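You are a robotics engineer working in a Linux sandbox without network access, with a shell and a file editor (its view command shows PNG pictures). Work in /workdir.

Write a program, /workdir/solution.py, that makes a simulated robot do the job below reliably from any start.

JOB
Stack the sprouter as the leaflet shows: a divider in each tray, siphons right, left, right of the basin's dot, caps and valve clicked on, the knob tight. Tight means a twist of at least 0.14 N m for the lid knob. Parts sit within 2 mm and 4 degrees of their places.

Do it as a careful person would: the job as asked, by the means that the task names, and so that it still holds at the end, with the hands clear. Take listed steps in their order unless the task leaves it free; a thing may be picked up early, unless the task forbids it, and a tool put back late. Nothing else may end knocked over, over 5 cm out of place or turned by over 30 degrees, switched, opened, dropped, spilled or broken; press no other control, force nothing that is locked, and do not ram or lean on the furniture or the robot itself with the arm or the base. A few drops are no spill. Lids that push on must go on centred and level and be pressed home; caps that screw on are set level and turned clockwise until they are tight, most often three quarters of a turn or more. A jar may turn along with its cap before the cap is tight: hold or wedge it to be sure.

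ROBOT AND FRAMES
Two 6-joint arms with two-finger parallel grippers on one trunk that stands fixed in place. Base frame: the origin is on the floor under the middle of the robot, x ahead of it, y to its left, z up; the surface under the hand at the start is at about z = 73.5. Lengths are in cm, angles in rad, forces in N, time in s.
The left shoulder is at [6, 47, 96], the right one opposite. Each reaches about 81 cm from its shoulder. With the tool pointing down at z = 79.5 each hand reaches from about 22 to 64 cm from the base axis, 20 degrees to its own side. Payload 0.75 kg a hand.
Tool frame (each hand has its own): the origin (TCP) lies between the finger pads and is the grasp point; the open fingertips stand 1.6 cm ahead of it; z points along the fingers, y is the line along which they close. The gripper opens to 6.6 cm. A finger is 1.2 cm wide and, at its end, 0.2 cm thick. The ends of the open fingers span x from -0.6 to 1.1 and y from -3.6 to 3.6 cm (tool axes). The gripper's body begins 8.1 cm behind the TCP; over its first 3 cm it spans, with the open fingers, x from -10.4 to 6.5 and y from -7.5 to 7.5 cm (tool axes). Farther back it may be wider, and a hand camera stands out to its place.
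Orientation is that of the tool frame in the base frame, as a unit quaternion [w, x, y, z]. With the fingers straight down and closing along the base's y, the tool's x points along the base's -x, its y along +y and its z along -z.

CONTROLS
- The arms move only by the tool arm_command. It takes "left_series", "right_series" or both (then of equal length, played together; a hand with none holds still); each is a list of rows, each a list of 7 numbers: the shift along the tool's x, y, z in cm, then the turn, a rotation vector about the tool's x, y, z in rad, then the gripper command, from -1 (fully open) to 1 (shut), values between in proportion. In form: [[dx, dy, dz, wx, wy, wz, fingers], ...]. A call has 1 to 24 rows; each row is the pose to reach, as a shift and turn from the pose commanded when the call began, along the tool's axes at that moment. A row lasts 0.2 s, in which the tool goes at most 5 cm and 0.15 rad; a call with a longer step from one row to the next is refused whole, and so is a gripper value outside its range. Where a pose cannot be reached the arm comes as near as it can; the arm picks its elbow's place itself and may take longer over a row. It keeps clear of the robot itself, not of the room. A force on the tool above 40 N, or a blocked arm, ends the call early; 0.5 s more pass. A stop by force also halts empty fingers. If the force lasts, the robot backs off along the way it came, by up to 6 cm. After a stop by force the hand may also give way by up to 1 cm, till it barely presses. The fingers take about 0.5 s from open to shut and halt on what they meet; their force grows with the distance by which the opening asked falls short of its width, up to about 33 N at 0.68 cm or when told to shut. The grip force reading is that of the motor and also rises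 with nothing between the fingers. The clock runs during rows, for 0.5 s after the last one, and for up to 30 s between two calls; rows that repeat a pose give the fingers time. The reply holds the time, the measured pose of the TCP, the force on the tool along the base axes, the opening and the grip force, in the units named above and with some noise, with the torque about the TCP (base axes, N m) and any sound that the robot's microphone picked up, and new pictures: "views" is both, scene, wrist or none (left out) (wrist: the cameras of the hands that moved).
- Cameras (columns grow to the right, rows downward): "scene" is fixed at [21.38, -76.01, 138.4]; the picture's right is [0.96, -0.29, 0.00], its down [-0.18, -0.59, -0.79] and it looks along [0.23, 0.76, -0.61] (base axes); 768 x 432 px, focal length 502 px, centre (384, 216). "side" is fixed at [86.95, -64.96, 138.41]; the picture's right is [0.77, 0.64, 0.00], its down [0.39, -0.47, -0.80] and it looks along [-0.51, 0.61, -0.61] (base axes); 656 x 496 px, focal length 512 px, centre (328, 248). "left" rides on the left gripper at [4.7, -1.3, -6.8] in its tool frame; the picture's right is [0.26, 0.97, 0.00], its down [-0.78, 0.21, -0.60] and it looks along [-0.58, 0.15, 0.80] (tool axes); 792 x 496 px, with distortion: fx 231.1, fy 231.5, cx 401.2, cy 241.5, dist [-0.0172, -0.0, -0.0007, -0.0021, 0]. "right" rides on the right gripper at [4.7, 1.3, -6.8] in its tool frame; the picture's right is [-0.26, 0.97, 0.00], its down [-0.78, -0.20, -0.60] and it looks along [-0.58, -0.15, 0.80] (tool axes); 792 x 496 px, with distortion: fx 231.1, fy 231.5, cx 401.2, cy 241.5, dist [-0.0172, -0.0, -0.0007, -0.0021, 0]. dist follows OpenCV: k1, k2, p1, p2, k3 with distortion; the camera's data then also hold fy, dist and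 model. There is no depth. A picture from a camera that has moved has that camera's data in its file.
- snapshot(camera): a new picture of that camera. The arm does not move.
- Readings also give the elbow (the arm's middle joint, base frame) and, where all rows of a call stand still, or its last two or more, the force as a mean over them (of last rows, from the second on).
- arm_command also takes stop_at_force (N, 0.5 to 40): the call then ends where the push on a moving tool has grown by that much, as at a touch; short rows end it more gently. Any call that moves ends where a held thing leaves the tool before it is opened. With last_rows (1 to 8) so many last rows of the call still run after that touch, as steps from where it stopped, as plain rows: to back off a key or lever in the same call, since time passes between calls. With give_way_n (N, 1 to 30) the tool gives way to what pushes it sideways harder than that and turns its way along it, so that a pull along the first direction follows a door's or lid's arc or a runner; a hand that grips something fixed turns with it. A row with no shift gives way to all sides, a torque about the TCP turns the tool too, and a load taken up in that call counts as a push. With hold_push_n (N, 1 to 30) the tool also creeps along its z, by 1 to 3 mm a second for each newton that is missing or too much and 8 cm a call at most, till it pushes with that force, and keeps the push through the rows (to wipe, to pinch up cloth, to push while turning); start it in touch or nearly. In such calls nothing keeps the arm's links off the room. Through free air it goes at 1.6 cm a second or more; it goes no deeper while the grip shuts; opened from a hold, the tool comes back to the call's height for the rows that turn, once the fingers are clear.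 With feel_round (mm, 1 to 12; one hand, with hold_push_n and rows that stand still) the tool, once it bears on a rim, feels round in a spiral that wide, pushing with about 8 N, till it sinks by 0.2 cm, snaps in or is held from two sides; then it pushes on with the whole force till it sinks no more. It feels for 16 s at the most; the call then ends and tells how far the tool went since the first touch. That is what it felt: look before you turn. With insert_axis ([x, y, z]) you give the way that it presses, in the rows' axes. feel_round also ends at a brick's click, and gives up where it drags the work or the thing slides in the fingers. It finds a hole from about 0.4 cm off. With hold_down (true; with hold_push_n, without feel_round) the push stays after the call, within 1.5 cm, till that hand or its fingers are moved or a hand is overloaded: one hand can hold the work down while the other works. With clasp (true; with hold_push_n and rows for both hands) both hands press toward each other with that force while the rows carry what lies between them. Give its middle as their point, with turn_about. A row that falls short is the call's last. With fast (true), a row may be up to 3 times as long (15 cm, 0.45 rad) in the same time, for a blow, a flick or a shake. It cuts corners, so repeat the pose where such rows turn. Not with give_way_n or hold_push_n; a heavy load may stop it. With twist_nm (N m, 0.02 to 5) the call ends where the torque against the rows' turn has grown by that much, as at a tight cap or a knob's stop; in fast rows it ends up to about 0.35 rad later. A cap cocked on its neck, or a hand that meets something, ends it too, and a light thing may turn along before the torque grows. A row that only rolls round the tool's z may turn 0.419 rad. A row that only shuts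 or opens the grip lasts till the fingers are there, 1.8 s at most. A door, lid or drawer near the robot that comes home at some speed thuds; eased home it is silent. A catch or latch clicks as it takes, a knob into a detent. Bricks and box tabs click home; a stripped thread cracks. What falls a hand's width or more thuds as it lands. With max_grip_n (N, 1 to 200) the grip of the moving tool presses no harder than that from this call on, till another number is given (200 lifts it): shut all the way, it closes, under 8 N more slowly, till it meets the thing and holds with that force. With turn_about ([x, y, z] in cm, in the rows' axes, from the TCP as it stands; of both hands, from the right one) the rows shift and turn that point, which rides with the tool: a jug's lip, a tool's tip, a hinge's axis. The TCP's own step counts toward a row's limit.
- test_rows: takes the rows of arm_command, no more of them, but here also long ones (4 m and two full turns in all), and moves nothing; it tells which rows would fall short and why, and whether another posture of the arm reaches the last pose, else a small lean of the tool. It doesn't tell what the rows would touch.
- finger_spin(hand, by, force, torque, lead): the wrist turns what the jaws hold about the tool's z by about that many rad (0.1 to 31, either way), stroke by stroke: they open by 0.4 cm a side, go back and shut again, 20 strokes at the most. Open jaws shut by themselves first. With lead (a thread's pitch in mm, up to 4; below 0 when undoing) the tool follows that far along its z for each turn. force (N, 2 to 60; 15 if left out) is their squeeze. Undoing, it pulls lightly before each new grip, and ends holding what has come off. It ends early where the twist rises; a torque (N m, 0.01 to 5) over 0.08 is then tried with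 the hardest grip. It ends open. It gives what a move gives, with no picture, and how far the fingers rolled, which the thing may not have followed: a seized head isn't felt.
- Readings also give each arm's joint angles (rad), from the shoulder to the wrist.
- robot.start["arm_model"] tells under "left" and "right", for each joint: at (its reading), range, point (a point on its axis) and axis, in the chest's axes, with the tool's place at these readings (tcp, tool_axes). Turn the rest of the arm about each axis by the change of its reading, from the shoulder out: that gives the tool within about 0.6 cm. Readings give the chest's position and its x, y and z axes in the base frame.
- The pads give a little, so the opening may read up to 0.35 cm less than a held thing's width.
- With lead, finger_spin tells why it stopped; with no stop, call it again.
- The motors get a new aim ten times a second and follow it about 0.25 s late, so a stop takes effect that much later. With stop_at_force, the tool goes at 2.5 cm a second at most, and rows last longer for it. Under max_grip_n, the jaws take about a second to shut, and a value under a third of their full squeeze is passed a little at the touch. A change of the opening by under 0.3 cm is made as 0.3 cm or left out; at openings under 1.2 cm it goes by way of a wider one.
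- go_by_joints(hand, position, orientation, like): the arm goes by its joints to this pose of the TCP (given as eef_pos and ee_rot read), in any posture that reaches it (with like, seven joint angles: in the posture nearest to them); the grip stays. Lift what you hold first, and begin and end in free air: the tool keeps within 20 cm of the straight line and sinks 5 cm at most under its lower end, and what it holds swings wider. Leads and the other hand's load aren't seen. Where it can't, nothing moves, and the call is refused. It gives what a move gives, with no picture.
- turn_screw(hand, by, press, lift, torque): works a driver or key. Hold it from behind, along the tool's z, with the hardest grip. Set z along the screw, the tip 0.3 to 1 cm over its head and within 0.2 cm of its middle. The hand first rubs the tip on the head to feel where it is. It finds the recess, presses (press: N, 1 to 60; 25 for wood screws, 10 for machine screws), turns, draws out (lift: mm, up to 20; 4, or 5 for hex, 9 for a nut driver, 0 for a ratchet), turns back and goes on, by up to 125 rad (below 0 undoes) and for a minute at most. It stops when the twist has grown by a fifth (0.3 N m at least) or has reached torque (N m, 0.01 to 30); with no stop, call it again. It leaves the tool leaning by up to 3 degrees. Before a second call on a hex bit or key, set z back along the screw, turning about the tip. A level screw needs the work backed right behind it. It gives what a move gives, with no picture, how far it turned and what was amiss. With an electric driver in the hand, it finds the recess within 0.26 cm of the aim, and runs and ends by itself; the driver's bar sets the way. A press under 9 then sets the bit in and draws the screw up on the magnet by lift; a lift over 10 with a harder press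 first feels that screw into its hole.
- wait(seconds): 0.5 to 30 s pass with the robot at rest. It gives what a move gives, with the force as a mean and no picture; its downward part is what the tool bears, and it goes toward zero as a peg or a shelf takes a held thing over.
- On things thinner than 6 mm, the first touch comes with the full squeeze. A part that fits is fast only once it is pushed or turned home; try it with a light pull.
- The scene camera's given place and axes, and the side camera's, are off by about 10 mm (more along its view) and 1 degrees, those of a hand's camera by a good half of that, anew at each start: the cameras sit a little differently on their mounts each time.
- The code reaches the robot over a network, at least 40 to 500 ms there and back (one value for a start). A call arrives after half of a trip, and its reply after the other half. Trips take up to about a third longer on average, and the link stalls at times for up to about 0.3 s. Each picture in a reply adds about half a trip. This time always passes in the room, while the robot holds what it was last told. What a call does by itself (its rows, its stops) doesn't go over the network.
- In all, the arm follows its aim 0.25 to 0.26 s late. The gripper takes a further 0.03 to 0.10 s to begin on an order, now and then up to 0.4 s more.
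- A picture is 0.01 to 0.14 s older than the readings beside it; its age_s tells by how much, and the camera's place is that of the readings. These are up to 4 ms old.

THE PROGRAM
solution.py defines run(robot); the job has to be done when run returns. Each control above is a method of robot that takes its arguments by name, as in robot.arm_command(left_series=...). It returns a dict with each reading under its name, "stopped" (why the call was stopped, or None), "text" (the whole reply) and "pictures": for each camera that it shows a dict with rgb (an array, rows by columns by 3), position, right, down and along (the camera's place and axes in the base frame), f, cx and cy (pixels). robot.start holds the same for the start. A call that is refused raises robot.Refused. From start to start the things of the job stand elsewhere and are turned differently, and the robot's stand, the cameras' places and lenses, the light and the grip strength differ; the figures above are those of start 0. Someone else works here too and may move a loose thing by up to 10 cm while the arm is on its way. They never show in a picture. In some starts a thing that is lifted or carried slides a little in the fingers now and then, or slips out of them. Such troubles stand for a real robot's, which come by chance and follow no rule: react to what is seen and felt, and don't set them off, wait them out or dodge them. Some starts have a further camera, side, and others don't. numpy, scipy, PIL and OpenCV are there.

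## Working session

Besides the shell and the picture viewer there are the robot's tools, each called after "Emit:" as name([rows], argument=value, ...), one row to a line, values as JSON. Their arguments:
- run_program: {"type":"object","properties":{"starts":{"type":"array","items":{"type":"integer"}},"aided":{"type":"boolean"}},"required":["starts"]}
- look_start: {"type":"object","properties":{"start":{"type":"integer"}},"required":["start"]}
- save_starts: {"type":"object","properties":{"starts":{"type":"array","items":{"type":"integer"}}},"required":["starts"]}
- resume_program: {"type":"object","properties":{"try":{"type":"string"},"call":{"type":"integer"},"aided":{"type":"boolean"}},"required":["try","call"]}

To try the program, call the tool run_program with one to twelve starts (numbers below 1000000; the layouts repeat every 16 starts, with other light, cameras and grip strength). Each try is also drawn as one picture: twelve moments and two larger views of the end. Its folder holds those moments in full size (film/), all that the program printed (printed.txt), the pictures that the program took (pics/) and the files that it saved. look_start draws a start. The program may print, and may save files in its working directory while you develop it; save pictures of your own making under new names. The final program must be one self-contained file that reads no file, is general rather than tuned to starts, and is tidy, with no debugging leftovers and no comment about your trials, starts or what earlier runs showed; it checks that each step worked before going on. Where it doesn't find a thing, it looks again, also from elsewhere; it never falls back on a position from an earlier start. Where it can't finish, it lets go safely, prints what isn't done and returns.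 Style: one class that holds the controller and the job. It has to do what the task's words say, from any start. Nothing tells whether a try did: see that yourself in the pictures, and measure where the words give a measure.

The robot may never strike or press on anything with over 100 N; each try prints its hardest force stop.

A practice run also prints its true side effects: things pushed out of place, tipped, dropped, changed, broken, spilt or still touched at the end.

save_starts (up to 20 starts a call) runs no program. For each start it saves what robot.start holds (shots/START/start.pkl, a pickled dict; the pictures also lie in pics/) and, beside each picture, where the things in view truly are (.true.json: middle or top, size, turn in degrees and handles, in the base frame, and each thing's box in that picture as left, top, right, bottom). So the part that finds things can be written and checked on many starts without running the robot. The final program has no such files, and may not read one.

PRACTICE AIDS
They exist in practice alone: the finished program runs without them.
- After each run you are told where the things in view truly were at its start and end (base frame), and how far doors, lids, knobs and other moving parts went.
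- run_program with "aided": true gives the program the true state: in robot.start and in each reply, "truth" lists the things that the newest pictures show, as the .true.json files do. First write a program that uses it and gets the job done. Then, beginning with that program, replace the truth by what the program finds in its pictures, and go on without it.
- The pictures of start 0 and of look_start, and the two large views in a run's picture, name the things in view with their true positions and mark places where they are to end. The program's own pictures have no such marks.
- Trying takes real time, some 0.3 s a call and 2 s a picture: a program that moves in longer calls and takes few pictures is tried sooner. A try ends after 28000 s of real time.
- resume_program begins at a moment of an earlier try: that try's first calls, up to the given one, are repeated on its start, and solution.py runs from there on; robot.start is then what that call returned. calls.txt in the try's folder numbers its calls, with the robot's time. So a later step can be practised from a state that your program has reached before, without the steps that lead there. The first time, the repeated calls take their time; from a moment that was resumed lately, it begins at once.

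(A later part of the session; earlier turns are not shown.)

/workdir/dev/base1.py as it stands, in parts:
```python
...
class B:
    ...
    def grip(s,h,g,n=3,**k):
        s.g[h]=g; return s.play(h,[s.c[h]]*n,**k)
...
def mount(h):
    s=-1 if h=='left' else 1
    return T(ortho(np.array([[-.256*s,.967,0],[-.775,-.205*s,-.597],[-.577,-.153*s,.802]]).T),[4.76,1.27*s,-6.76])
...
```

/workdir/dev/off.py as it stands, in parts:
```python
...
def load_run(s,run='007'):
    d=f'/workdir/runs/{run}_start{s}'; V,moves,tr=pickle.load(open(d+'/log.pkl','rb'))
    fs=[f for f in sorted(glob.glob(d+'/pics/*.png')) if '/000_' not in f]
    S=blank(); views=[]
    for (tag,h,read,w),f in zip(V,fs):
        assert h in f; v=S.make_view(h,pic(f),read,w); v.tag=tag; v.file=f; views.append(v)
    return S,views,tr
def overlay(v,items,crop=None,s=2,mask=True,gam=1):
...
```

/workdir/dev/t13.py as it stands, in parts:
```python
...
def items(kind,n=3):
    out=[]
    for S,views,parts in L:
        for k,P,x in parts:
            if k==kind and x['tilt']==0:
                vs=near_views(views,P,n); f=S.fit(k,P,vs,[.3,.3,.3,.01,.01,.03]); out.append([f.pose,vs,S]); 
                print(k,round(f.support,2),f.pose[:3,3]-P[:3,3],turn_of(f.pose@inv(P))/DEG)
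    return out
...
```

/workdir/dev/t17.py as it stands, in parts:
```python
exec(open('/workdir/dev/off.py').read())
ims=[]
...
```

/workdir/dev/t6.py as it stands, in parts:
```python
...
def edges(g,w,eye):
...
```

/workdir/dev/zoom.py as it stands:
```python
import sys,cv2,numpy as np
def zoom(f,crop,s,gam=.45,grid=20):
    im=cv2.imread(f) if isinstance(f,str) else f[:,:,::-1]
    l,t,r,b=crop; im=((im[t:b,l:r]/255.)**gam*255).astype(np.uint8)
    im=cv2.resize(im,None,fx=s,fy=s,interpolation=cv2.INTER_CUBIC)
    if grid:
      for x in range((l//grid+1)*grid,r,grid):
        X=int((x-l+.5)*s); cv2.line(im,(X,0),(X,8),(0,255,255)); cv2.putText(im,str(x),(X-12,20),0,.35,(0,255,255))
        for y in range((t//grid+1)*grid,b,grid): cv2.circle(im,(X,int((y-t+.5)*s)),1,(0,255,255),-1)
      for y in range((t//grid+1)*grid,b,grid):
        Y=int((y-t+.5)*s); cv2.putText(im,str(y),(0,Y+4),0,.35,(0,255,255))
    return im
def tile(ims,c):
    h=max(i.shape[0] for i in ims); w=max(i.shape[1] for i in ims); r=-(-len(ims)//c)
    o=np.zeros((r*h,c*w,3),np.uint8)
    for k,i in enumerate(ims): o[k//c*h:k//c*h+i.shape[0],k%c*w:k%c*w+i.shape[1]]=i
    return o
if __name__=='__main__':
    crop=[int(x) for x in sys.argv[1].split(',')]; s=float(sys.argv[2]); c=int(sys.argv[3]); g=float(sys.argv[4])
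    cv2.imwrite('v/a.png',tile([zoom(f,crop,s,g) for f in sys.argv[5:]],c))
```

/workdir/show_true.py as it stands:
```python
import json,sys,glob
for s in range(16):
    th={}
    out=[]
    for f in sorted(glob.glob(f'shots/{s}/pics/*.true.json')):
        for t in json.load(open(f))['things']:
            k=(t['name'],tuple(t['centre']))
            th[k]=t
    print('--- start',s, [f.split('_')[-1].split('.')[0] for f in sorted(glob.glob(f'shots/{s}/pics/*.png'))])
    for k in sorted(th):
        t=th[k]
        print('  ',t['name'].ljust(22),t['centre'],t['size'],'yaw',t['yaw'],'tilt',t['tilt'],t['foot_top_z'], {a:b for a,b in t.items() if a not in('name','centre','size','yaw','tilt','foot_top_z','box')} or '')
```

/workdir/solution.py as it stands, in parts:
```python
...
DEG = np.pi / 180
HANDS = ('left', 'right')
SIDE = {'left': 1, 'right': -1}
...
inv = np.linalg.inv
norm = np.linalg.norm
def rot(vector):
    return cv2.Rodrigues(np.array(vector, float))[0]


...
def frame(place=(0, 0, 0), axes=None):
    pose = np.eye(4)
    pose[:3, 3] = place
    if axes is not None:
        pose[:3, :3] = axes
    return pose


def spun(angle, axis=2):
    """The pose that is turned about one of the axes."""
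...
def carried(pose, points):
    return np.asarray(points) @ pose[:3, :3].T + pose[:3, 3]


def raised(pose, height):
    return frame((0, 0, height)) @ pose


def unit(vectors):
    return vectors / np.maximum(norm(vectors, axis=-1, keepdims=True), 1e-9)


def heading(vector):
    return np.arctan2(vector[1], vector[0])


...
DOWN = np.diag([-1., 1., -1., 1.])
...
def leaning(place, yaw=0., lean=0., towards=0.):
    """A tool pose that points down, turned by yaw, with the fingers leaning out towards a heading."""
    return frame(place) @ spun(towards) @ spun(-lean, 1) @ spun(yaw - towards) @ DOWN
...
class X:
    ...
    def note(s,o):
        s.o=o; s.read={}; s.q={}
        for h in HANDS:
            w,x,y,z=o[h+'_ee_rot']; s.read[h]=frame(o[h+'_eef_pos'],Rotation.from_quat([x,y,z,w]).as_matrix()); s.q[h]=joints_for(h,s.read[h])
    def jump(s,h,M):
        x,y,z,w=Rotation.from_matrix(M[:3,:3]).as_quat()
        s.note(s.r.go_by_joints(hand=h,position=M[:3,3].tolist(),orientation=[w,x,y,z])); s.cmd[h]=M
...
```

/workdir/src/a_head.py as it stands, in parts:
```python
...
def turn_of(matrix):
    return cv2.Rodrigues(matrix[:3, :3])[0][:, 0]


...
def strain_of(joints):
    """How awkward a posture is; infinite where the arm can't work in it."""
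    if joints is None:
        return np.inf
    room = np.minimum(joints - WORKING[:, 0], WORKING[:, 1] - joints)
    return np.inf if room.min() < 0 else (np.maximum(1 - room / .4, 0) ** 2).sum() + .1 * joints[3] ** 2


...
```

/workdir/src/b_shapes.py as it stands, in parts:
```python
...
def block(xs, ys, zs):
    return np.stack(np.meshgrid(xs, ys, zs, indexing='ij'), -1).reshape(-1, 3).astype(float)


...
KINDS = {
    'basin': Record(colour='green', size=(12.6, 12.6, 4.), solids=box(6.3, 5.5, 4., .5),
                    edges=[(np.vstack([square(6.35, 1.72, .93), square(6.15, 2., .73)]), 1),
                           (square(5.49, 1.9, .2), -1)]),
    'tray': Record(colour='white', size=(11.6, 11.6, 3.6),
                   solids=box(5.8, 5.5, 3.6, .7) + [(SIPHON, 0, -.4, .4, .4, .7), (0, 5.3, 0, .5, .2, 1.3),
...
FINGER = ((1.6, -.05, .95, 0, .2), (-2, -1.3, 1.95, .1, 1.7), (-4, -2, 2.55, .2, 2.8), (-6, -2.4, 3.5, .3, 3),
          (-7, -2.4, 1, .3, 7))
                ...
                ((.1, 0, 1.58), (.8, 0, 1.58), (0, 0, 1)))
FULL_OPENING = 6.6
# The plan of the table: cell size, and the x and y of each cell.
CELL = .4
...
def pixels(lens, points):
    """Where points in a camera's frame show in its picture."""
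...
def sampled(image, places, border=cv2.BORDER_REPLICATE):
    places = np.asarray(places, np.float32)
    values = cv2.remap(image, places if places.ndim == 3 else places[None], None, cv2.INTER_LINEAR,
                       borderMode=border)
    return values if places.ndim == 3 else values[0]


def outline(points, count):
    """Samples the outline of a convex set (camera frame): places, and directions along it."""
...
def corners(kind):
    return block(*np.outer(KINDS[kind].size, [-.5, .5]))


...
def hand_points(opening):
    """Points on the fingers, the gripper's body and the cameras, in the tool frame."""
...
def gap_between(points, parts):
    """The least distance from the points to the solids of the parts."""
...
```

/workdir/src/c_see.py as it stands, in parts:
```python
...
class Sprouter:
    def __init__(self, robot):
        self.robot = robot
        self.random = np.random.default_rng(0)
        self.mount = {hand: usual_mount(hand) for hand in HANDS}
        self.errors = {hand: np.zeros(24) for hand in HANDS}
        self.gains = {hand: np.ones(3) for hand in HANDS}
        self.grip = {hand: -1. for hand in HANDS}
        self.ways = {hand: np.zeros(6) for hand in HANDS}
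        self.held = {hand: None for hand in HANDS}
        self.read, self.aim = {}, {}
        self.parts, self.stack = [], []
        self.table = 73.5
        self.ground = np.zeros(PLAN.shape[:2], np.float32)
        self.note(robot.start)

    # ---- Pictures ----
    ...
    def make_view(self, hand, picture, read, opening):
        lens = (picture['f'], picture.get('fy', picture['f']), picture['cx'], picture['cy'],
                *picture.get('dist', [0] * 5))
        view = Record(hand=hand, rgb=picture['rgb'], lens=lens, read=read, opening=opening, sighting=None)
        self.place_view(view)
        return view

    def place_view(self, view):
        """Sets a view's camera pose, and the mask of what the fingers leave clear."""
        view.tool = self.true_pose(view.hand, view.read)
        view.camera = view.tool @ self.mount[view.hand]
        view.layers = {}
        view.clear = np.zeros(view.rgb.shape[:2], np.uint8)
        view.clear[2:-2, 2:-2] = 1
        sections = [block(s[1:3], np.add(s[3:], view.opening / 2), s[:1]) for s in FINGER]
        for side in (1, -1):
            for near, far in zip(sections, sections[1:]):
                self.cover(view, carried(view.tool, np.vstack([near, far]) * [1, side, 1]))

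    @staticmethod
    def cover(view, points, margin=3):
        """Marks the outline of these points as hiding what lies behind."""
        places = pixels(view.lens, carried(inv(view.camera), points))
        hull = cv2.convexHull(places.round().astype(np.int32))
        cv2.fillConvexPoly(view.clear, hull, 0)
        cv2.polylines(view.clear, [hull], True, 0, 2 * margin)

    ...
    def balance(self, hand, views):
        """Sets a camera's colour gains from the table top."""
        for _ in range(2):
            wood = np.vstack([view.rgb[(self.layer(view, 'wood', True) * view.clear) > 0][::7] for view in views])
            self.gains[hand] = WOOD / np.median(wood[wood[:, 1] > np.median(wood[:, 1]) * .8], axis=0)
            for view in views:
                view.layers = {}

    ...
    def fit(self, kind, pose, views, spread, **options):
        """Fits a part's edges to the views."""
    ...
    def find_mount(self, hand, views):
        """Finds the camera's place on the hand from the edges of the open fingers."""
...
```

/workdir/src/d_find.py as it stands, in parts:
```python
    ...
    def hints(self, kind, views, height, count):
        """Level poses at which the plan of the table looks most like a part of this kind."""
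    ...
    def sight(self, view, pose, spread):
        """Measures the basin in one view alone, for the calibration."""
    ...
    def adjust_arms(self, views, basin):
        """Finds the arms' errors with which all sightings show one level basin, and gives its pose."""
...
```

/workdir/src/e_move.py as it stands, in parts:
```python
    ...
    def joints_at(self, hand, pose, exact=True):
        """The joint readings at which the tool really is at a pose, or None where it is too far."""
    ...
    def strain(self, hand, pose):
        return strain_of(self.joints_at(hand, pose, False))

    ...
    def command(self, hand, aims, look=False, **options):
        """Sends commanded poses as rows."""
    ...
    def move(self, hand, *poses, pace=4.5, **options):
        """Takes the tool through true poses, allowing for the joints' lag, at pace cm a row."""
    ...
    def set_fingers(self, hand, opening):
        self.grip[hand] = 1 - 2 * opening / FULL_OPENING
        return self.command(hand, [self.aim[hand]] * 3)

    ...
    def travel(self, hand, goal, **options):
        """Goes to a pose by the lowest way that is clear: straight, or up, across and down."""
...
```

```bash
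cd /workdir && cat > src/f_plan.py <<'E'

    # ---- Measuring ----

    def look(self, hand, pose):
        self.travel(hand, pose, look=True)
        return self.view(hand)

    def viewpoints(self, hand, part, near):
        """Two tool poses close to near that show much of a part, from different sides."""
        blank = Record(**vars(self.latest[hand]))
        blank.opening, blank.load = self.opening(hand), self.load(hand)
        self.place_view(blank)
        steps = np.arange(-3, 4) * (5 if KINDS[part.kind].size[1] > 5 else 2.5)
        options = []
        for shift in block(steps, steps, [4, 7, 10, 14]):
            camera = frame(shift) @ near @ self.mount[hand]
            points = outline(carried(inv(camera) @ part.pose, KINDS[part.kind].edges[0][0]), 24)[0]
            seen = sampled(blank.clear, pixels(blank.lens, points), cv2.BORDER_CONSTANT).mean()
            ray = camera[:3, 3] - part.pose[:3, 3]
            options.append((seen ** 3 * unit(ray)[2] / (norm(ray) + 5) / (norm(shift) + 25), unit(ray), shift))
        chosen = []
        for _, ray, shift in sorted(options, key=lambda option: -option[0]):
            pose = frame(shift) @ near
            if (all(ray @ other < np.cos(22 * DEG) for _, other in chosen) and self.strain(hand, pose) < 9
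                    and self.gap(hand, pose, self.opening(hand)) > 2):
                chosen.append((pose, ray))
            if len(chosen) == 2:
                break
        return sorted((pose for pose, _ in chosen), key=lambda pose: -norm(pose[:3, 3] - near[:3, 3]))

    def measure(self, hand, part, near, spread):
        views = [self.look(hand, pose) for pose in self.viewpoints(hand, part, near)]
        return self.fit(part.kind, part.pose, views, spread)

    # ---- Planning ----

    @staticmethod
    def grasps(kind):
        """The ways to hold a part: the tool's pose in the part's frame, the opening to come with, and a cost."""
        def hold(point, yaw, lean, depth):
            return frame(point) @ spun(yaw) @ spun(lean * DEG, 1) @ DOWN @ frame((-TIP, 0, depth - FINGER[0][0]))

        size, leans = KINDS[kind].size, (0, 12, -12, 24, -24, 36, -36)
        if kind in ('basin', 'tray', 'tank'):
            wall = KINDS[kind].solids[0][0]
            return [Record(pose=spun(side * np.pi / 2) @ hold((along, wall, size[2] / 2 - 1), flip, lean, .9),
                           opening=2.8, cost=(lean / 20) ** 2 + abs(along) / 3)
                    for side, flip, along, lean in product(range(4), (0, np.pi), (0, 2, -2), leans)]
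        if kind == 'divider':
            return [Record(pose=hold((0, along, .3), flip + np.pi / 2, lean, .7), opening=2.,
                           cost=(lean / 20) ** 2 + abs(along) / 2)
                    for flip, along, lean in product((0, np.pi), (0, 1.5, -1.5), leans)]
        height, width = {'lid': (.1, 2), 'cap': (.3, 1.6), 'valve': (.6, 2), 'knob': (.7, 3.2)}[kind]
        return [Record(pose=hold((0, 0, height), yaw * DEG, lean, .6), opening=width + 1.8, cost=(lean / 20) ** 2)
                for yaw, lean in product(range(0, 360, 30), leans)]

    def plan(self, part, goals, grasps, hands=HANDS):
        """The easiest hand, grasp and goal with which the part can be both taken and set down."""
        options = []
        for hand, grasp in product(hands, grasps):
            first = self.strain(hand, part.pose @ grasp.pose) + self.strain(hand, raised(part.pose @ grasp.pose, 4))
            if first < np.inf:
                options += [(grasp.cost + first / 2 + self.strain(hand, raised(goal @ grasp.pose, 3)), hand, grasp, goal)
                            for goal in goals]
        for cost, hand, grasp, goal in sorted(options, key=lambda option: option[0]):
            if cost < np.inf and self.strain(hand, goal @ grasp.pose) < np.inf and all(
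                    self.gap(hand, raised(pose @ grasp.pose, height), grasp.opening, [part]) > .2
                    and gap_between(carried(grasp.pose, hand_points(grasp.opening)),
                                    [Record(kind=part.kind, pose=np.eye(4))]) > .3
                    for pose, height in product((part.pose, goal), (0, 2))):
                return Record(hand=hand, grasp=grasp, goal=goal, cost=cost)
        return None
E
python3 - <<'E'
c=open('/workdir/src/c_see.py').read()
c=c.replace('''        view = Record(hand=hand, rgb=picture['rgb'], lens=lens, read=read, opening=opening, sighting=None)
        self.place_view(view)
        return view
''','''        view = Record(hand=hand, rgb=picture['rgb'], lens=lens, read=read, opening=opening, load=self.load(hand),
                      sighting=None)
        self.place_view(view)
        self.latest[hand] = view
        return view

    def load(self, hand):
        """The corners of what a hand holds, in the tool frame."""
        part = self.held[hand]
        return part and carried(part.in_hand, corners(part.kind))
''')
c=c.replace('''                self.cover(view, carried(view.tool, np.vstack([near, far]) * [1, side, 1]))
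''','''                self.cover(view, carried(view.tool, np.vstack([near, far]) * [1, side, 1]))
        if view.load is not None:
            self.cover(view, carried(view.tool, view.load))
''')
c=c.replace("self.read, self.aim = {}, {}","self.read, self.aim, self.latest = {}, {}, {}")
c=c.replace("        self.note(robot.start)\n","        self.note(robot.start)\n")
open('/workdir/src/c_see.py','w').write(c)
b=open('/workdir/src/b_shapes.py').read()
b=b.replace("FULL_OPENING = 6.6\n","TIP = .45\nFULL_OPENING = 6.6\n")
open('/workdir/src/b_shapes.py','w').write(b)
E
cat > src/g_start.py <<'E'

    # ---- Getting to know the robot and the table ----

    def park(self, hand):
        self.travel(hand, leaning((28, 45 * SIDE[hand], 102)))

    def survey(self, hand):
        """Pictures of the hand's half of the table."""
        views = []
        for x, y, lean in SURVEY:
            self.move(hand, leaning((x, y * SIDE[hand], 102), -15 * DEG * SIDE[hand], lean * DEG), look=True)
            views.append(self.view(hand))
        return views

    def circle(self, hand, target):
        """Pictures of a place from all round, in varied postures."""
        views = []
        for x, y, z, aside, roll in CIRCLE:
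            place = target + [x, y * SIDE[hand], z]
            ray, options = unit(target - place), []
            for column, angle in product((aside, -aside, .9, -.9), np.arange(0, 2 * np.pi, .1)):
                towards = Rotation.align_vectors([ray], [unit(np.array([column, -.55, 1]))])[0].as_matrix()
                pose = frame(place, rot(ray * angle) @ towards) @ inv(self.mount[hand])
                joints, points = self.joints_at(hand, pose, False), carried(pose, hand_points(FULL_OPENING))
                if strain_of(joints) < 9 and abs(joints[3]) < 1.3 and (points[:, 2] > target[2] + 8).all() and (
                        points[:, 0] < target[0] + 13).all():
                    options.append((abs(joints[5] + SIDE[hand] * roll) + .3 * (column != aside), pose))
            if options:
                self.move(hand, min(options, key=lambda option: option[0])[1], look=True)
                views.append(self.view(hand))
        return views

    def calibrate(self):
        """Finds the cameras' places and the arms' errors from the fingers and from pictures of the basin."""
        views, rough = [], [1.5, 1.5, 1, .04, .04, .08]
        for hand in HANDS:
            self.jump(hand, leaning((28, 45 * SIDE[hand], 102)))
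        for hand in HANDS:
            own = self.survey(hand)
            self.park(hand)
            self.balance(hand, own)
            self.find_mount(hand, own)
            views += own
        for view in views:
            self.place_view(view)
        basin = max(self.hints('basin', views, self.table + 2, 3),
                    key=lambda pose: sum(view.sighting.support - .5 for view in views if self.sight(view, pose, rough)))
        for hand in HANDS:
            views += self.circle(hand, basin[:3, 3])
            self.park(hand)
        for spread in (rough, [.5, .5, .5, .02, .02, .02], [.3, .3, .3, .02, .02, .02]):
            for view in views:
                self.sight(view, basin, spread)
            basin = self.adjust_arms(views, basin)
        self.table = basin[2, 3] - 2
        return basin, views
E
cat >> src/b_shapes.py <<'E'


# Where a hand looks from to survey its side: x, y outwards and lean in degrees.
SURVEY = ((31, 42, 0), (36, 42, 15), (43, 42, 28), (43, 16, 28), (36, 16, 15), (31, 16, 0))
# Where its camera stands round the basin, where in the picture it has the basin, and the wrist's roll.
CIRCLE = ((-8, 10, 22, 0, 0), (-14, 6, 18, 0, -1.4), (-10, 30, 30, -.6, -2.4), (-16, 18, 16, .5, -.7),
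          (-20, 10, 30, -.5, 1), (0, 14, 20, 0, 1.6), (4, 26, 24, .6, 2.6))
E
cat > dev/harness.py <<'E'


import pickle, glob, time
np.set_printoptions(precision=2, suppress=True, linewidth=200)
NAME={'sprouter basin':'basin','seed tray':'tray','water tank':'tank','sprouter lid':'lid','tray divider':'divider','siphon cap':'cap','drip valve':'valve','lid knob':'knob'}
class Proxy:
    def __init__(s,r,n=0): s.r=r; s.n=n; s.start=r.start; s.Refused=r.Refused; s.log=[]
    def __getattr__(s,k):
        f=getattr(s.r,k)
        def g(**a):
            s.n+=1; o=f(**a); s.log.append((s.n,k,{x:y for x,y in a.items() if 'series' not in x},{x:y for x,y in o.items() if x not in('pictures','truth')})); return o
        return g
def slim(v):
    d=dict(vars(v)); d['layers']={}; d['clear']=None; d['rgb']=cv2.imencode('.png',v.rgb)[1] if v.rgb.ndim==3 else v.rgb; return Record(**d)
def fat(S,v):
    v=Record(**vars(v)); v.rgb=cv2.imdecode(v.rgb,1); S.place_view(v); return v
def save(S,name):
    d={k:v for k,v in vars(S).items() if k not in('robot','reply','latest','views')}
    d['latest']={h:slim(v) for h,v in S.latest.items()}
    key=f"{S.reply['clock']}_{S.reply['left_eef_pos'][0]}_{S.reply['right_eef_pos'][1]}"
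    pickle.dump((S.robot.n,d),open(f'ck_{name}_{S.robot.n}_{key}.pkl','wb'))
def resume(cls,robot):
    st=robot.start
    S=cls(Proxy(robot))
    if st['clock']==0: return S,False
    fs=sorted(glob.glob(f"/workdir/runs/*/ck_*_{st['left_eef_pos'][0]}_{st['right_eef_pos'][1]}.pkl"))
    if not fs:
        def miss(f):
            c,a,b=map(float,f[:-4].split('_')[-3:]); return abs(c-st['clock'])*.05+abs(a-st['left_eef_pos'][0])+abs(b-st['right_eef_pos'][1])
        fs=[min(glob.glob('/workdir/runs/*/ck_*.pkl'),key=miss)]; print('nearest checkpoint',fs,st['clock'])
    S.robot.n,d=pickle.load(open(fs[-1],'rb')); vars(S).update(d); S.latest={h:fat(S,v) for h,v in S.latest.items()}
    return S,True
E
cat > dev/build.sh <<'E'
#!/bin/sh
cd /workdir; if [ -n "$1" ]; then cat src/*.py dev/harness.py $1 > solution.py; else cat src/*.py fin/z_run.py > solution.py; fi; python3 -m py_compile solution.py && wc -l solution.py
E
chmod +x dev/build.sh
cat > exp/e2.py <<'E'
class X(Sprouter):
    def view(s,h):
        v=super().view(h); v.n=s.robot.n; s.views.append(v); return v
def run(robot):
    S,res=resume(X,robot); S.views=[]
    P,views=S.calibrate(); tr=robot.start['truth']
    B=[x for x in tr if x['name']=='sprouter basin'][0]; dy=(heading(P[:3,0])-B['yaw']*DEG+np.pi/4)%(np.pi/2)-np.pi/4
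    S.W=frame(P[:3,3])@spun(dy)@frame(-np.array(B['centre'])); S.truth=tr
    print(P[:3,3]-B['centre'],dy/DEG,len(S.last_misses),S.last_misses.max())
    save(S,'cal'); pickle.dump([slim(v) for v in S.views],open('views.pkl','wb'))
E
dev/build.sh exp/e2.py; python3 show_true.py | awk '/start (0|2|3|5|8|9) /{p=1} /start (1|4|6|7|1[0-5]) /{p=0} p' | grep -v board | cut -c1-110 | sed 's/  */ /g' | head -90
```

```text
886 solution.py
--- start 0 ['left', 'right', 'scene', 'side']
 drip valve [29.5, -20.7, 74.5] [2.0, 2.0, 2.8] yaw 15.0 tilt 90 [73.5, 75.5] 
 lid knob [35.3, -27.6, 75.9] [3.2, 3.2, 2.8] yaw 51.0 tilt 0 [74.5, 77.3] 
 seed tray [35.9, 29.8, 76.3] [11.6, 11.6, 3.6] yaw -94.0 tilt 0 [74.5, 78.1] 
 seed tray [35.9, 51.3, 76.2] [11.6, 11.6, 3.6] yaw 57.0 tilt 8 [73.4, 79.1] 
 seed tray [50.8, 28.7, 76.3] [11.6, 11.6, 3.6] yaw -94.0 tilt 0 [74.5, 78.1] 
 siphon cap [39.6, -21.3, 75.3] [1.6, 1.6, 2.0] yaw 9.0 tilt 90 [74.5, 76.1] 
 siphon cap [41.2, -29.6, 75.5] [1.6, 1.6, 2.0] yaw -94.0 tilt 0 [74.5, 76.5] 
 siphon cap [41.6, -24.6, 75.5] [1.6, 1.6, 2.0] yaw -94.0 tilt 0 [74.5, 76.5] 
 sprouter basin [49.9, 3.4, 75.5] [12.6, 12.6, 4.0] yaw -93.0 tilt 0 [73.5, 77.5] 
 sprouter lid [34.9, 0.1, 75.1] [11.6, 11.6, 3.3] yaw 86.0 tilt 0 [73.5, 76.8] 
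 tray divider [51.4, -40.8, 75.6] [0.3, 10.9, 2.2] yaw -94.0 tilt 0 [74.5, 76.7] 
 tray divider [51.7, -37.3, 75.6] [0.3, 10.9, 2.2] yaw -94.0 tilt 0 [74.5, 76.7] 
 tray divider [51.9, -33.9, 75.6] [0.3, 10.9, 2.2] yaw -94.0 tilt 0 [74.5, 76.7] 
 water tank [52.0, 43.2, 76.8] [11.6, 11.6, 4.6] yaw -94.0 tilt 0 [74.5, 79.1] 
--- start 2 ['left', 'right', 'scene', 'side']
 drip valve [31.1, -29.3, 74.5] [2.0, 2.0, 2.8] yaw -159.0 tilt 90 [73.1, 75.9] 
 lid knob [35.3, -39.8, 75.9] [3.2, 3.2, 2.8] yaw 40.0 tilt 0 [74.5, 77.3] 
 seed tray [38.4, 45.7, 76.1] [11.6, 11.6, 3.6] yaw 48.0 tilt 6 [73.4, 78.8] 
 seed tray [42.7, 23.2, 76.3] [11.6, 11.6, 3.6] yaw -87.0 tilt 0 [74.5, 78.1] 
 seed tray [57.6, 24.1, 76.3] [11.6, 11.6, 3.6] yaw -87.0 tilt 0 [74.5, 78.1] 
 siphon cap [45.1, -32.8, 75.5] [1.6, 1.6, 2.0] yaw -91.0 tilt 0 [74.5, 76.5] 
 siphon cap [45.2, -27.8, 75.5] [1.6, 1.6, 2.0] yaw -91.0 tilt 0 [74.5, 76.5] 
 siphon cap [45.2, -22.8, 75.5] [1.6, 1.6, 2.0] yaw -91.0 tilt 0 [74.5, 76.5] 
 sprouter basin [51.8, -0.3, 75.5] [12.6, 12.6, 4.0] yaw -100.0 tilt 0 [73.5, 77.5] 
 sprouter lid [56.1, -16.0, 75.8] [11.6, 11.6, 3.3] yaw 179.0 tilt 7 [73.4, 78.1] 
 tray divider [56.0, -43.4, 75.6] [0.3, 10.9, 2.2] yaw -91.0 tilt 0 [74.5, 76.7] 
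 tray divider [56.0, -39.9, 75.6] [0.3, 10.9, 2.2] yaw -91.0 tilt 0 [74.5, 76.7] 
 tray divider [56.1, -36.4, 75.6] [0.3, 10.9, 2.2] yaw -91.0 tilt 0 [74.5, 76.7] 
 water tank [56.8, 38.7, 76.8] [11.6, 11.6, 4.6] yaw -87.0 tilt 0 [74.5, 79.1] 
--- start 3 ['left', 'right', 'scene', 'side']
 drip valve [31.2, -29.8, 75.5] [2.0, 2.0, 2.8] yaw -154.0 tilt 90 [74.5, 76.5] 
 lid knob [35.9, -42.5, 75.9] [3.2, 3.2, 2.8] yaw -66.0 tilt 0 [74.5, 77.3] 
 seed tray [38.8, 34.7, 76.3] [11.6, 11.6, 3.6] yaw 93.0 tilt 0 [74.5, 78.1] 
 seed tray [41.6, 18.9, 76.3] [11.6, 11.6, 3.6] yaw -81.0 tilt 0 [74.5, 78.1] 
 seed tray [56.4, 21.3, 76.3] [11.6, 11.6, 3.6] yaw -81.0 tilt 0 [74.5, 78.1] 
 siphon cap [39.5, -33.9, 75.3] [1.6, 1.6, 2.0] yaw -139.0 tilt 90 [74.5, 76.1] 
 siphon cap [41.2, -24.4, 75.5] [1.6, 1.6, 2.0] yaw -85.0 tilt 0 [74.5, 76.5] 
 siphon cap [41.7, -29.4, 75.5] [1.6, 1.6, 2.0] yaw -85.0 tilt 0 [74.5, 76.5] 
 sprouter basin [48.7, -5.6, 75.5] [12.6, 12.6, 4.0] yaw -106.0 tilt 0 [73.5, 77.5] 
 sprouter lid [57.9, -28.3, 76.1] [11.6, 11.6, 3.3] yaw -83.0 tilt 0 [74.5, 77.8] 
 tray divider [53.4, -36.9, 75.6] [0.3, 10.9, 2.2] yaw -85.0 tilt 0 [74.5, 76.7] 
 tray divider [53.7, -40.4, 75.6] [0.3, 10.9, 2.2] yaw -85.0 tilt 0 [74.5, 76.7] 
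 tray divider [54.0, -43.9, 75.6] [0.3, 10.9, 2.2] yaw -85.0 tilt 0 [74.5, 76.7] 
 water tank [54.6, 43.5, 76.6] [11.6, 11.6, 4.6] yaw -113.0 tilt 7 [73.4, 79.9] 
--- start 5 ['left', 'right', 'scene', 'side']
 drip valve [35.1, -29.8, 75.9] [2.0, 2.0, 2.8] yaw -87.0 tilt 0 [74.5, 77.3] 
 lid knob [34.0, -43.8, 75.9] [3.2, 3.2, 2.8] yaw 47.0 tilt 0 [74.5, 77.3] 
 seed tray [36.5, 42.9, 76.1] [11.6, 11.6, 3.6] yaw -17.0 tilt 7 [73.4, 78.7] 
 seed tray [36.9, 19.9, 76.3] [11.6, 11.6, 3.6] yaw -94.0 tilt 0 [74.5, 78.1] 
 seed tray [51.9, 18.8, 76.3] [11.6, 11.6, 3.6] yaw -94.0 tilt 0 [74.5, 78.1] 
 siphon cap [37.0, -26.2, 75.3] [1.6, 1.6, 2.0] yaw -145.0 tilt 90 [74.5, 76.1] 
 siphon cap [40.1, -30.9, 75.3] [1.6, 1.6, 2.0] yaw 11.0 tilt 90 [74.5, 76.1] 
 siphon cap [41.5, -37.0, 75.5] [1.6, 1.6, 2.0] yaw -87.0 tilt 0 [74.5, 76.5] 
 sprouter basin [47.7, -7.5, 75.5] [12.6, 12.6, 4.0] yaw -89.0 tilt 0 [73.5, 77.5] 
 sprouter lid [51.9, -23.4, 76.1] [11.6, 11.6, 3.3] yaw -148.0 tilt 0 [74.5, 77.8] 
 tray divider [52.6, -40.0, 75.6] [0.3, 10.9, 2.2] yaw -87.0 tilt 0 [74.5, 76.7] 
 tray divider [52.8, -43.5, 75.6] [0.3, 10.9, 2.2] yaw -87.0 tilt 0 [74.5, 76.7] 
 tray divider [53.0, -47.0, 75.6] [0.3, 10.9, 2.2] yaw -87.0 tilt 0 [74.5, 76.7] 
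 water tank [56.8, 38.6, 76.8] [11.6, 11.6, 4.6] yaw -77.0 tilt 0 [74.5, 79.1] 
--- start 8 ['left', 'right', 'scene', 'side']
 drip valve [33.4, -15.8, 75.5] [2.0, 2.0, 2.8] yaw -151.0 tilt 90 [74.5, 76.5] 
 lid knob [38.6, -19.4, 75.9] [3.2, 3.2, 2.8] yaw -112.0 tilt 0 [74.5, 77.3] 
 seed tray [41.8, 45.6, 76.3] [11.6, 11.6, 3.6] yaw -77.0 tilt 0 [74.5, 78.1] 
 seed tray [45.1, 31.4, 76.3] [11.6, 11.6, 3.6] yaw -77.0 tilt 0 [74.5, 78.1] 
 seed tray [59.7, 34.9, 76.3] [11.6, 11.6, 3.6] yaw -77.0 tilt 0 [74.5, 78.1] 
 siphon cap [43.8, -14.6, 75.5] [1.6, 1.6, 2.0] yaw -86.0 tilt 0 [74.5, 76.5] 
 siphon cap [43.8, -6.8, 75.3] [1.6, 1.6, 2.0] yaw 5.0 tilt 90 [74.5, 76.1] 
 siphon cap [44.1, -19.6, 75.5] [1.6, 1.6, 2.0] yaw -86.0 tilt 0 [74.5, 76.5] 
 sprouter basin [52.5, 8.9, 75.5] [12.6, 12.6, 4.0] yaw -92.0 tilt 0 [73.5, 77.5] 
 sprouter lid [59.4, -7.0, 76.1] [11.6, 11.6, 3.3] yaw 110.0 tilt 0 [74.5, 77.8] 
 tray divider [55.4, -22.4, 75.6] [0.3, 10.9, 2.2] yaw -86.0 tilt 0 [74.5, 76.7] 
 tray divider [55.6, -25.8, 75.6] [0.3, 10.9, 2.2] yaw -86.0 tilt 0 [74.5, 76.7] 
 tray divider [55.8, -29.3, 75.6] [0.3, 10.9, 2.2] yaw -86.0 tilt 0 [74.5, 76.7] 
 water tank [58.4, 54.6, 76.8] [11.6, 11.6, 4.6] yaw 153.0 tilt 0 [74.5, 79.1] 
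--- start 9 ['left', 'right', 'scene', 'side']
 drip valve [26.5, -21.4, 74.5] [2.0, 2.0, 2.8] yaw -162.0 tilt 90 [73.3, 75.7] 
 lid knob [32.4, -30.1, 75.9] [3.2, 3.2, 2.8] yaw 77.0 tilt 0 [74.5, 77.3] 
 seed tray [34.7, 43.7, 76.3] [11.6, 11.6, 3.6] yaw 179.0 tilt 0 [74.5, 78.1] 
 seed tray [36.6, 25.8, 76.3] [11.6, 11.6, 3.6] yaw -95.0 tilt 0 [74.5, 78.1] 
 seed tray [51.5, 24.6, 76.3] [11.6, 11.6, 3.6] yaw -95.0 tilt 0 [74.5, 78.1] 
 siphon cap [33.7, -23.5, 75.3] [1.6, 1.6, 2.0] yaw 35.0 tilt 90 [74.5, 76.1] 
 siphon cap [37.7, -20.5, 75.3] [1.6, 1.6, 2.0] yaw 6.0 tilt 90 [74.5, 76.1] 
 siphon cap [40.8, -32.1, 75.3] [1.6, 1.6, 2.0] yaw 53.0 tilt 90 [74.5, 76.1] 
 sprouter basin [48.7, 5.0, 75.5] [12.6, 12.6, 4.0] yaw -72.0 tilt 0 [73.5, 77.5] 
 sprouter lid [48.8, -13.0, 75.9] [11.6, 11.6, 3.3] yaw 41.0 tilt 6 [73.4, 78.5] 
 tray divider [53.5, -31.4, 75.6] [0.3, 10.9, 2.2] yaw -76.0 tilt 0 [74.5, 76.7] 
 tray divider [54.3, -34.8, 75.6] [0.3, 10.9, 2.2] yaw -76.0 tilt 0 [74.5, 76.7] 
 tray divider [55.1, -38.2, 75.6] [0.3, 10.9, 2.2] yaw -76.0 tilt 0 [74.5, 76.7] 
 water tank [56.3, 47.2, 76.6] [11.6, 11.6, 4.6] yaw 22.0 tilt 6 [73.4, 79.7] 
```

Emit:
run_program(starts=[2,3,5], aided=true)

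```text
start 2: the program ran to its end; ended at 107 s after 39 calls; force stops 0; side effects: none; picture: runs/008_start2/film.png
truly, at the start (base frame, cm): sprouter basin middle [51.8, -0.3, 75.5], turned -100.0 degrees; seed tray middle [42.7, 23.2, 76.3], turned -87.0 degrees; tray divider middle [56.1, -36.4, 75.6], turned -91.0 degrees; seed tray middle [38.4, 45.7, 76.1], turned 48.0 degrees; tray divider middle [56.0, -39.9, 75.6], turned -91.0 degrees; seed tray middle [57.6, 24.1, 76.3], turned -87.0 degrees; tray divider middle [56.0, -43.4, 75.6], turned -91.0 degrees; water tank middle [56.8, 38.7, 76.8], turned -87.0 degrees; sprouter lid middle [56.1, -16.0, 75.8], turned 179.0 degrees; siphon cap middle [45.2, -22.8, 75.5], turned -91.0 degrees; siphon cap middle [45.2, -27.8, 75.5], turned -91.0 degrees; siphon cap middle [45.1, -32.8, 75.5], turned -91.0 degrees; drip valve middle [31.1, -29.3, 74.5], turned -159.0 degrees; lid knob middle [35.3, -39.8, 75.9], turned 40.0 degrees; sprouter parts board middle [49.6, -32.8, 74.4], turned -91.0 degrees; sprouter parts board middle [49.7, 30.9, 74.0], turned -87.0 degrees
truly, at the end (base frame, cm): sprouter basin middle [51.8, -0.3, 75.5], turned -100.0 degrees; seed tray middle [42.7, 23.2, 76.3], turned -87.0 degrees; tray divider middle [56.1, -36.4, 75.6], turned -91.0 degrees; seed tray middle [38.4, 45.7, 76.1], turned 48.0 degrees; tray divider middle [56.0, -39.9, 75.6], turned -91.0 degrees; seed tray middle [57.6, 24.1, 76.3], turned -87.0 degrees; tray divider middle [56.0, -43.4, 75.6], turned -91.0 degrees; water tank middle [56.8, 38.7, 76.8], turned -87.0 degrees; sprouter lid middle [56.1, -16.0, 75.8], turned 179.0 degrees; siphon cap middle [45.2, -22.8, 75.5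], turned -91.0 degrees; siphon cap middle [45.2, -27.8, 75.5], turned -91.0 degrees; siphon cap middle [45.1, -32.8, 75.5], turned -91.0 degrees; drip valve middle [31.1, -29.3, 74.5], turned -159.0 degrees; lid knob middle [35.3, -39.8, 75.9], turned 40.0 degrees; sprouter parts board middle [49.6, -32.8, 74.4], turned -91.0 degrees; sprouter parts board middle [49.7, 30.9, 74.0], turned -87.0 degrees
[-0.42 -0.3   0.  ] 0.41218756509968046 15 2.3431839473064398

start 3: the program ran to its end; ended at 106 s after 38 calls; force stops 0; side effects: none; picture: runs/008_start3/film.png
truly, at the start (base frame, cm): sprouter basin middle [48.7, -5.6, 75.5], turned -106.0 degrees; seed tray middle [41.6, 18.9, 76.3], turned -81.0 degrees; tray divider middle [53.4, -36.9, 75.6], turned -85.0 degrees; seed tray middle [38.8, 34.7, 76.3], turned 93.0 degrees; tray divider middle [53.7, -40.4, 75.6], turned -85.0 degrees; seed tray middle [56.4, 21.3, 76.3], turned -81.0 degrees; tray divider middle [54.0, -43.9, 75.6], turned -85.0 degrees; water tank middle [54.6, 43.5, 76.6], turned -113.0 degrees; sprouter lid middle [57.9, -28.3, 76.1], turned -83.0 degrees; siphon cap middle [41.2, -24.4, 75.5], turned -85.0 degrees; siphon cap middle [41.7, -29.4, 75.5], turned -85.0 degrees; siphon cap middle [39.5, -33.9, 75.3], turned -139.0 degrees; drip valve middle [31.2, -29.8, 75.5], turned -154.0 degrees; lid knob middle [35.9, -42.5, 75.9], turned -66.0 degrees; sprouter parts board middle [46.6, -34.0, 74.4], turned -85.0 degrees; sprouter parts board middle [47.8, 27.3, 74.0], turned -81.0 degrees
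truly, at the end (base frame, cm): sprouter basin middle [48.7, -5.6, 75.5], turned -106.0 degrees; seed tray middle [41.6, 18.9, 76.3], turned -81.0 degrees; tray divider middle [53.4, -36.9, 75.6], turned -85.0 degrees; seed tray middle [38.8, 34.7, 76.3], turned 93.0 degrees; tray divider middle [53.7, -40.4, 75.6], turned -85.0 degrees; seed tray middle [56.4, 21.3, 76.3], turned -81.0 degrees; tray divider middle [54.0, -43.9, 75.6], turned -85.0 degrees; water tank middle [54.6, 43.5, 76.6], turned -113.0 degrees; sprouter lid middle [57.9, -28.3, 76.1], turned -83.0 degrees; siphon cap middle [41.2, -24.4, 75.5], turned -85.0 degrees; siphon cap middle [41.7, -29.4, 75.5], turned -85.0 degrees; siphon cap middle [39.5, -33.9, 75.3], turned -139.0 degrees; drip valve middle [31.2, -29.8, 75.5], turned -154.0 degrees; lid knob middle [35.9, -42.5, 75.9], turned -66.0 degrees; sprouter parts board middle [46.6, -34.0, 74.4], turned -85.0 degrees; sprouter parts board middle [47.8, 27.3, 74.0], turned -81.0 degrees
[ 0.88 -0.12  0.22] -0.011743196652775718 21 2.023596588152837

start 5: the program ran to its end; ended at 104 s after 38 calls; force stops 0; side effects: none; picture: runs/008_start5/film.png
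truly, at the start (base frame, cm): sprouter basin middle [47.7, -7.5, 75.5], turned -89.0 degrees; seed tray middle [36.9, 19.9, 76.3], turned -94.0 degrees; tray divider middle [52.6, -40.0, 75.6], turned -87.0 degrees; seed tray middle [36.5, 42.9, 76.1], turned -17.0 degrees; tray divider middle [52.8, -43.5, 75.6], turned -87.0 degrees; seed tray middle [51.9, 18.8, 76.3], turned -94.0 degrees; tray divider middle [53.0, -47.0, 75.6], turned -87.0 degrees; water tank middle [56.8, 38.6, 76.8], turned -77.0 degrees; sprouter lid middle [51.9, -23.4, 76.1], turned -148.0 degrees; siphon cap middle [37.0, -26.2, 75.3], turned -145.0 degrees; siphon cap middle [40.1, -30.9, 75.3], turned 11.0 degrees; siphon cap middle [41.5, -37.0, 75.5], turned -87.0 degrees; drip valve middle [35.1, -29.8, 75.9], turned -87.0 degrees; lid knob middle [34.0, -43.8, 75.9], turned 47.0 degrees; sprouter parts board middle [46.0, -36.8, 74.4], turned -87.0 degrees; sprouter parts board middle [45.0, 26.6, 74.0], turned -94.0 degrees
truly, at the end (base frame, cm): sprouter basin middle [47.7, -7.5, 75.5], turned -89.0 degrees; seed tray middle [36.9, 19.9, 76.3], turned -94.0 degrees; tray divider middle [52.6, -40.0, 75.6], turned -87.0 degrees; seed tray middle [36.5, 42.9, 76.1], turned -17.0 degrees; tray divider middle [52.8, -43.5, 75.6], turned -87.0 degrees; seed tray middle [51.9, 18.8, 76.3], turned -94.0 degrees; tray divider middle [53.0, -47.0, 75.6], turned -87.0 degrees; water tank middle [56.8, 38.6, 76.8], turned -77.0 degrees; sprouter lid middle [51.9, -23.4, 76.1], turned -148.0 degrees; siphon cap middle [37.0, -26.2, 75.3], turned -145.0 degrees; siphon cap middle [40.1, -30.9, 75.3], turned 11.0 degrees; siphon cap middle [41.5, -37.0, 75.5], turned -87.0 degrees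; drip valve middle [35.1, -29.8, 75.9], turned -87.0 degrees; lid knob middle [34.0, -43.8, 75.9], turned 47.0 degrees; sprouter parts board middle [46.0, -36.8, 74.4], turned -87.0 degrees; sprouter parts board middle [45.0, 26.6, 74.0], turned -94.0 degrees
[ 0.36 -0.03  0.13] -0.659570909904166 21 2.93744816475111
```

```bash
cd /workdir && cat > exp/x.py <<'E'
def six(a,b):
    return np.r_[(a[:3,3]-b[:3,3])*10,turn_of(a[:3,:3]@b[:3,:3].T)/DEG].round(1)
class X(Sprouter):
    def view(s,h):
        v=super().view(h); v.n=s.robot.n; s.views.append(v); return v
    def say(s,h,tag=''):
        t=[l for l in s.reply['text'].split('\n') if not l.startswith(('left_','right_','chest','clock','left j','right j'))]
        print(' ',tag,s.robot.n,'F',s.reply.get(h+'_mean force',s.reply[h+'_force']),'M',s.reply[h+'_moment'],'w',s.opening(h),s.reply['stopped'] or '',' | '.join(t)[:400])
    def from_truth(s):
        s.parts=[]
        for x in s.truth:
            if x['name'] in NAME:
                P=s.W@frame(x['centre'])@spun(x['yaw']*DEG); s.parts.append(Record(kind=NAME[x['name']],pose=P,tilt=x['tilt'],used=False))
            if 'board' in x['name']:
                P=s.W@frame(x['centre'])@spun(x['yaw']*DEG); l=(PLAN-P[:2,3])@P[:2,:2]
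                s.ground[(abs(l)<np.array(x['size'][:2])/2).all(2)]=1
    def get(s,kind):
        p=[p for p in s.parts if p.kind==kind and not p.used and p.tilt==0] or [p for p in s.parts if p.kind==kind and not p.used]
        p[0].used=True; return p[0]
    def use(s,h):
        o=HANDS[h=='left']
        if abs(s.read[o][1,3])<40 or s.read[o][2,3]<97: s.grip[o]=-1.; s.park(o)
    def lower(s,h,goal,hs=(2.5,1.5,.7,0),tag=''):
        e=[]
        for z in hs:
            s.move(h,raised(goal,z),pace=1); e.append(six(s.pose(h),raised(goal,z))[:3].tolist())
        print('  lower',tag,e,six(s.pose(h),raised(goal,z))[3:])
    def in_hand(s,h,part):
        s.held[h]=None; v=s.view(h); s.held[h]=part; T=s.pose(h)
        f=s.fit(part.kind,T@part.in_hand,[v],[.2,.08,.2,.02,.04,.02],axes=T[:3,:3])
        print('  in hand',round(f.support,2),round(f.seen,2),six(inv(T)@f.pose,part.in_hand),np.sqrt(np.diag(f.covariance))[:3]*10)
        v.items=[(part.kind,f.pose)]; part.in_hand=inv(T)@f.pose
    def meas(s,h,part,near,spread,tag=''):
        n=len(s.views); f=s.measure(h,part,near,spread)
        for v in s.views[n:]: v.items=[(part.kind,f.pose)]
        print('  meas',tag,part.kind,round(f.support,2),round(f.seen,2),six(f.pose,part.pose),np.sqrt(np.diag(f.covariance))[:3]*10); part.pose=f.pose; return f
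    def take(s,part,goals):
        G=s.grasps(part.kind); t=time.time(); p=s.plan(part,goals,G); h=p.hand; s.use(h); s.grip[h]=-1.
        print(part.kind,h,'cost',round(p.cost,2),'t',round(time.time()-t,1),'call',s.robot.n)
        big=KINDS[part.kind].size[1]>5; r=.1 if part.tilt else .005
        s.meas(h,part,part.pose@p.grasp.pose,[.4,.4,.2,r,r,.03 if big else .001])
        p=s.plan(part,goals,G,[h]); goal=part.pose@p.grasp.pose
        s.grip[h]=1-2*p.grasp.opening/FULL_OPENING; s.travel(h,raised(goal,5)); s.lower(h,goal,(2.5,0))
        s.set_fingers(h,0); s.say(h,'shut'); part.in_hand=inv(s.pose(h))@part.pose; s.held[h]=part
        s.move(h,raised(s.pose(h),.3),raised(s.pose(h),4),pace=1.2,look=True); s.in_hand(h,part)
        return p
    def let_go(s,h,p,extra=1.2):
        part=s.held[h]; part.pose=s.pose(h)@part.in_hand; s.set_fingers(h,s.opening(h)+extra); s.held[h]=None
        s.move(h,raised(s.pose(h),.3),raised(s.pose(h),5),pace=1.5); s.jump(h,s.read[h].copy()); s.grip[h]=-1.
    def over(s,p,part,base,rel,z=3):
        h=p.hand; s.meas(h,base,base.pose@rel@inv(part.in_hand),[.2,.2,.15,.005,.005,.02],'base')
        goal=base.pose@rel; T=goal@inv(part.in_hand); s.travel(h,raised(T,z+2)); return T
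    def rel_of(s,base,goal): return inv(base.pose)@goal
    def push(s,h,tag,n=3,**k):
        a=s.pose(h); s.command(h,[s.aim[h]]*n,**k); s.say(h,tag); print('   went',six(s.pose(h),a))
def done(S):
    pickle.dump([slim(v) for v in S.views],open('views.pkl','wb')); pickle.dump((S.robot.log,S.mount,S.errors,S.gains),open('log.pkl','wb'))
def turns(P,n): return [P@spun(k*2*np.pi/n) for k in range(n)]
E
cat > exp/e3.py <<'E'
def run(robot):
    S,res=resume(X,robot); S.views=[]; S.from_truth()
    try: job(S)
    finally: done(S)
def job(S):
    B=S.get('basin'); G=frame((35,B.pose[1,3]+3,B.pose[2,3]))@spun(-np.pi/2)
    p=S.take(B,[G]); h=p.hand; T=G@inv(B.in_hand); S.travel(h,raised(T,3)); S.lower(h,T,(1.5,.5,-.1)); S.say(h); S.let_go(h,p)
    S.meas(h,B,T,[.3,.3,.2,.005,.005,.03],'after'); save(S,'basin')
    t=S.get('tray'); rel=frame((0,0,3.4)); p=S.take(t,[B.pose@rel]); h=p.hand
    T=S.over(p,t,B,rel); S.lower(h,T,(2.5,1.5,.8,.4,0,-.3)); S.say(h); S.let_go(h,p)
    t.pose=B.pose@rel; S.meas(h,t,T,[.2,.2,.2,.02,.02,.02],'after'); save(S,'tray')
    c=S.get('cap'); p=S.take(c,turns(t.pose@frame((3,0,-.1)),12)); h=p.hand; rel=inv(t.pose)@p.goal
    T=S.over(p,c,t,rel,4); S.lower(h,T,(4,3,2.4)); S.command(h,[S.aim[h]],look=True); S.view(h).items=[]; save(S,'overcap')
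    S.push(h,'cap',hold_push_n=25,feel_round=3); print('   vs goal',six(S.pose(h),T)); S.let_go(h,p)
    c.pose=t.pose@rel; S.meas(h,c,T,[.1,.1,.3,.01,.01,.001],'after'); save(S,'cap')
    d=S.get('divider'); p=S.take(d,turns(t.pose,2)); h=p.hand; rel=inv(t.pose)@p.goal
    T=S.over(p,d,t,rel,4); S.lower(h,T,(4,3,2.4,1.6,.8,0,-.3)); S.say(h); S.let_go(h,p)
    d.pose=t.pose@rel; S.meas(h,d,T,[.1,.1,.3,.01,.01,.01],'after'); save(S,'div')
E
cat exp/x.py exp/e3.py > /tmp/e.py; dev/build.sh /tmp/e.py; ls runs/008_start5/; cat > dev/sv.py <<'E'
exec(open('/workdir/dev/off.py').read())
def views_of(d):
    S=blank(); log,S.mount,S.errors,S.gains=pickle.load(open(d+'/log.pkl','rb')); out=[]
    for v in pickle.load(open(d+'/views.pkl','rb')):
        v.rgb=cv2.imdecode(v.rgb,1); S.place_view(v); out.append(v)
    return S,out,log
if __name__=='__main__':
    S,V,log=views_of(sys.argv[1]); sel=[int(x) for x in sys.argv[2].split(',')] if len(sys.argv)>2 and sys.argv[2] else [v.n for v in V]; ims=[]; px=int(sys.argv[3]) if len(sys.argv)>3 else 135
    for v in V:
        if v.n in sel:
            it=getattr(v,'items',[])
            if it:
                u=pixels(v.lens,carried(inv(v.camera)@it[0][1],corners(it[0][0]))); u=np.clip(u,0,[792,496]); c=(u.min(0)+u.max(0))/2; r=min(max((u.max(0)-u.min(0)).max()*.6,40),246); c=np.clip(c,r,[792-r,496-r])
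                im=overlay(v,it,np.r_[c-r,c+r],px/r,True,.8).copy()
            else: im=overlay(v,[],(200,0,600,400),px/200,False,.8).copy()
            cv2.putText(im,str(v.n),(3,14),0,.5,(0,0,255),2); ims.append(im)
    cv2.imwrite('/workdir/v/a.png',tile(ims,max(1,min(len(ims),700//px))))
E
```

```text
952 solution.py
calls.txt
ck_cal_38_103.7_27.82_-45.07.pkl
film
film.png
pics
printed.txt
solution.py
views.pkl
```

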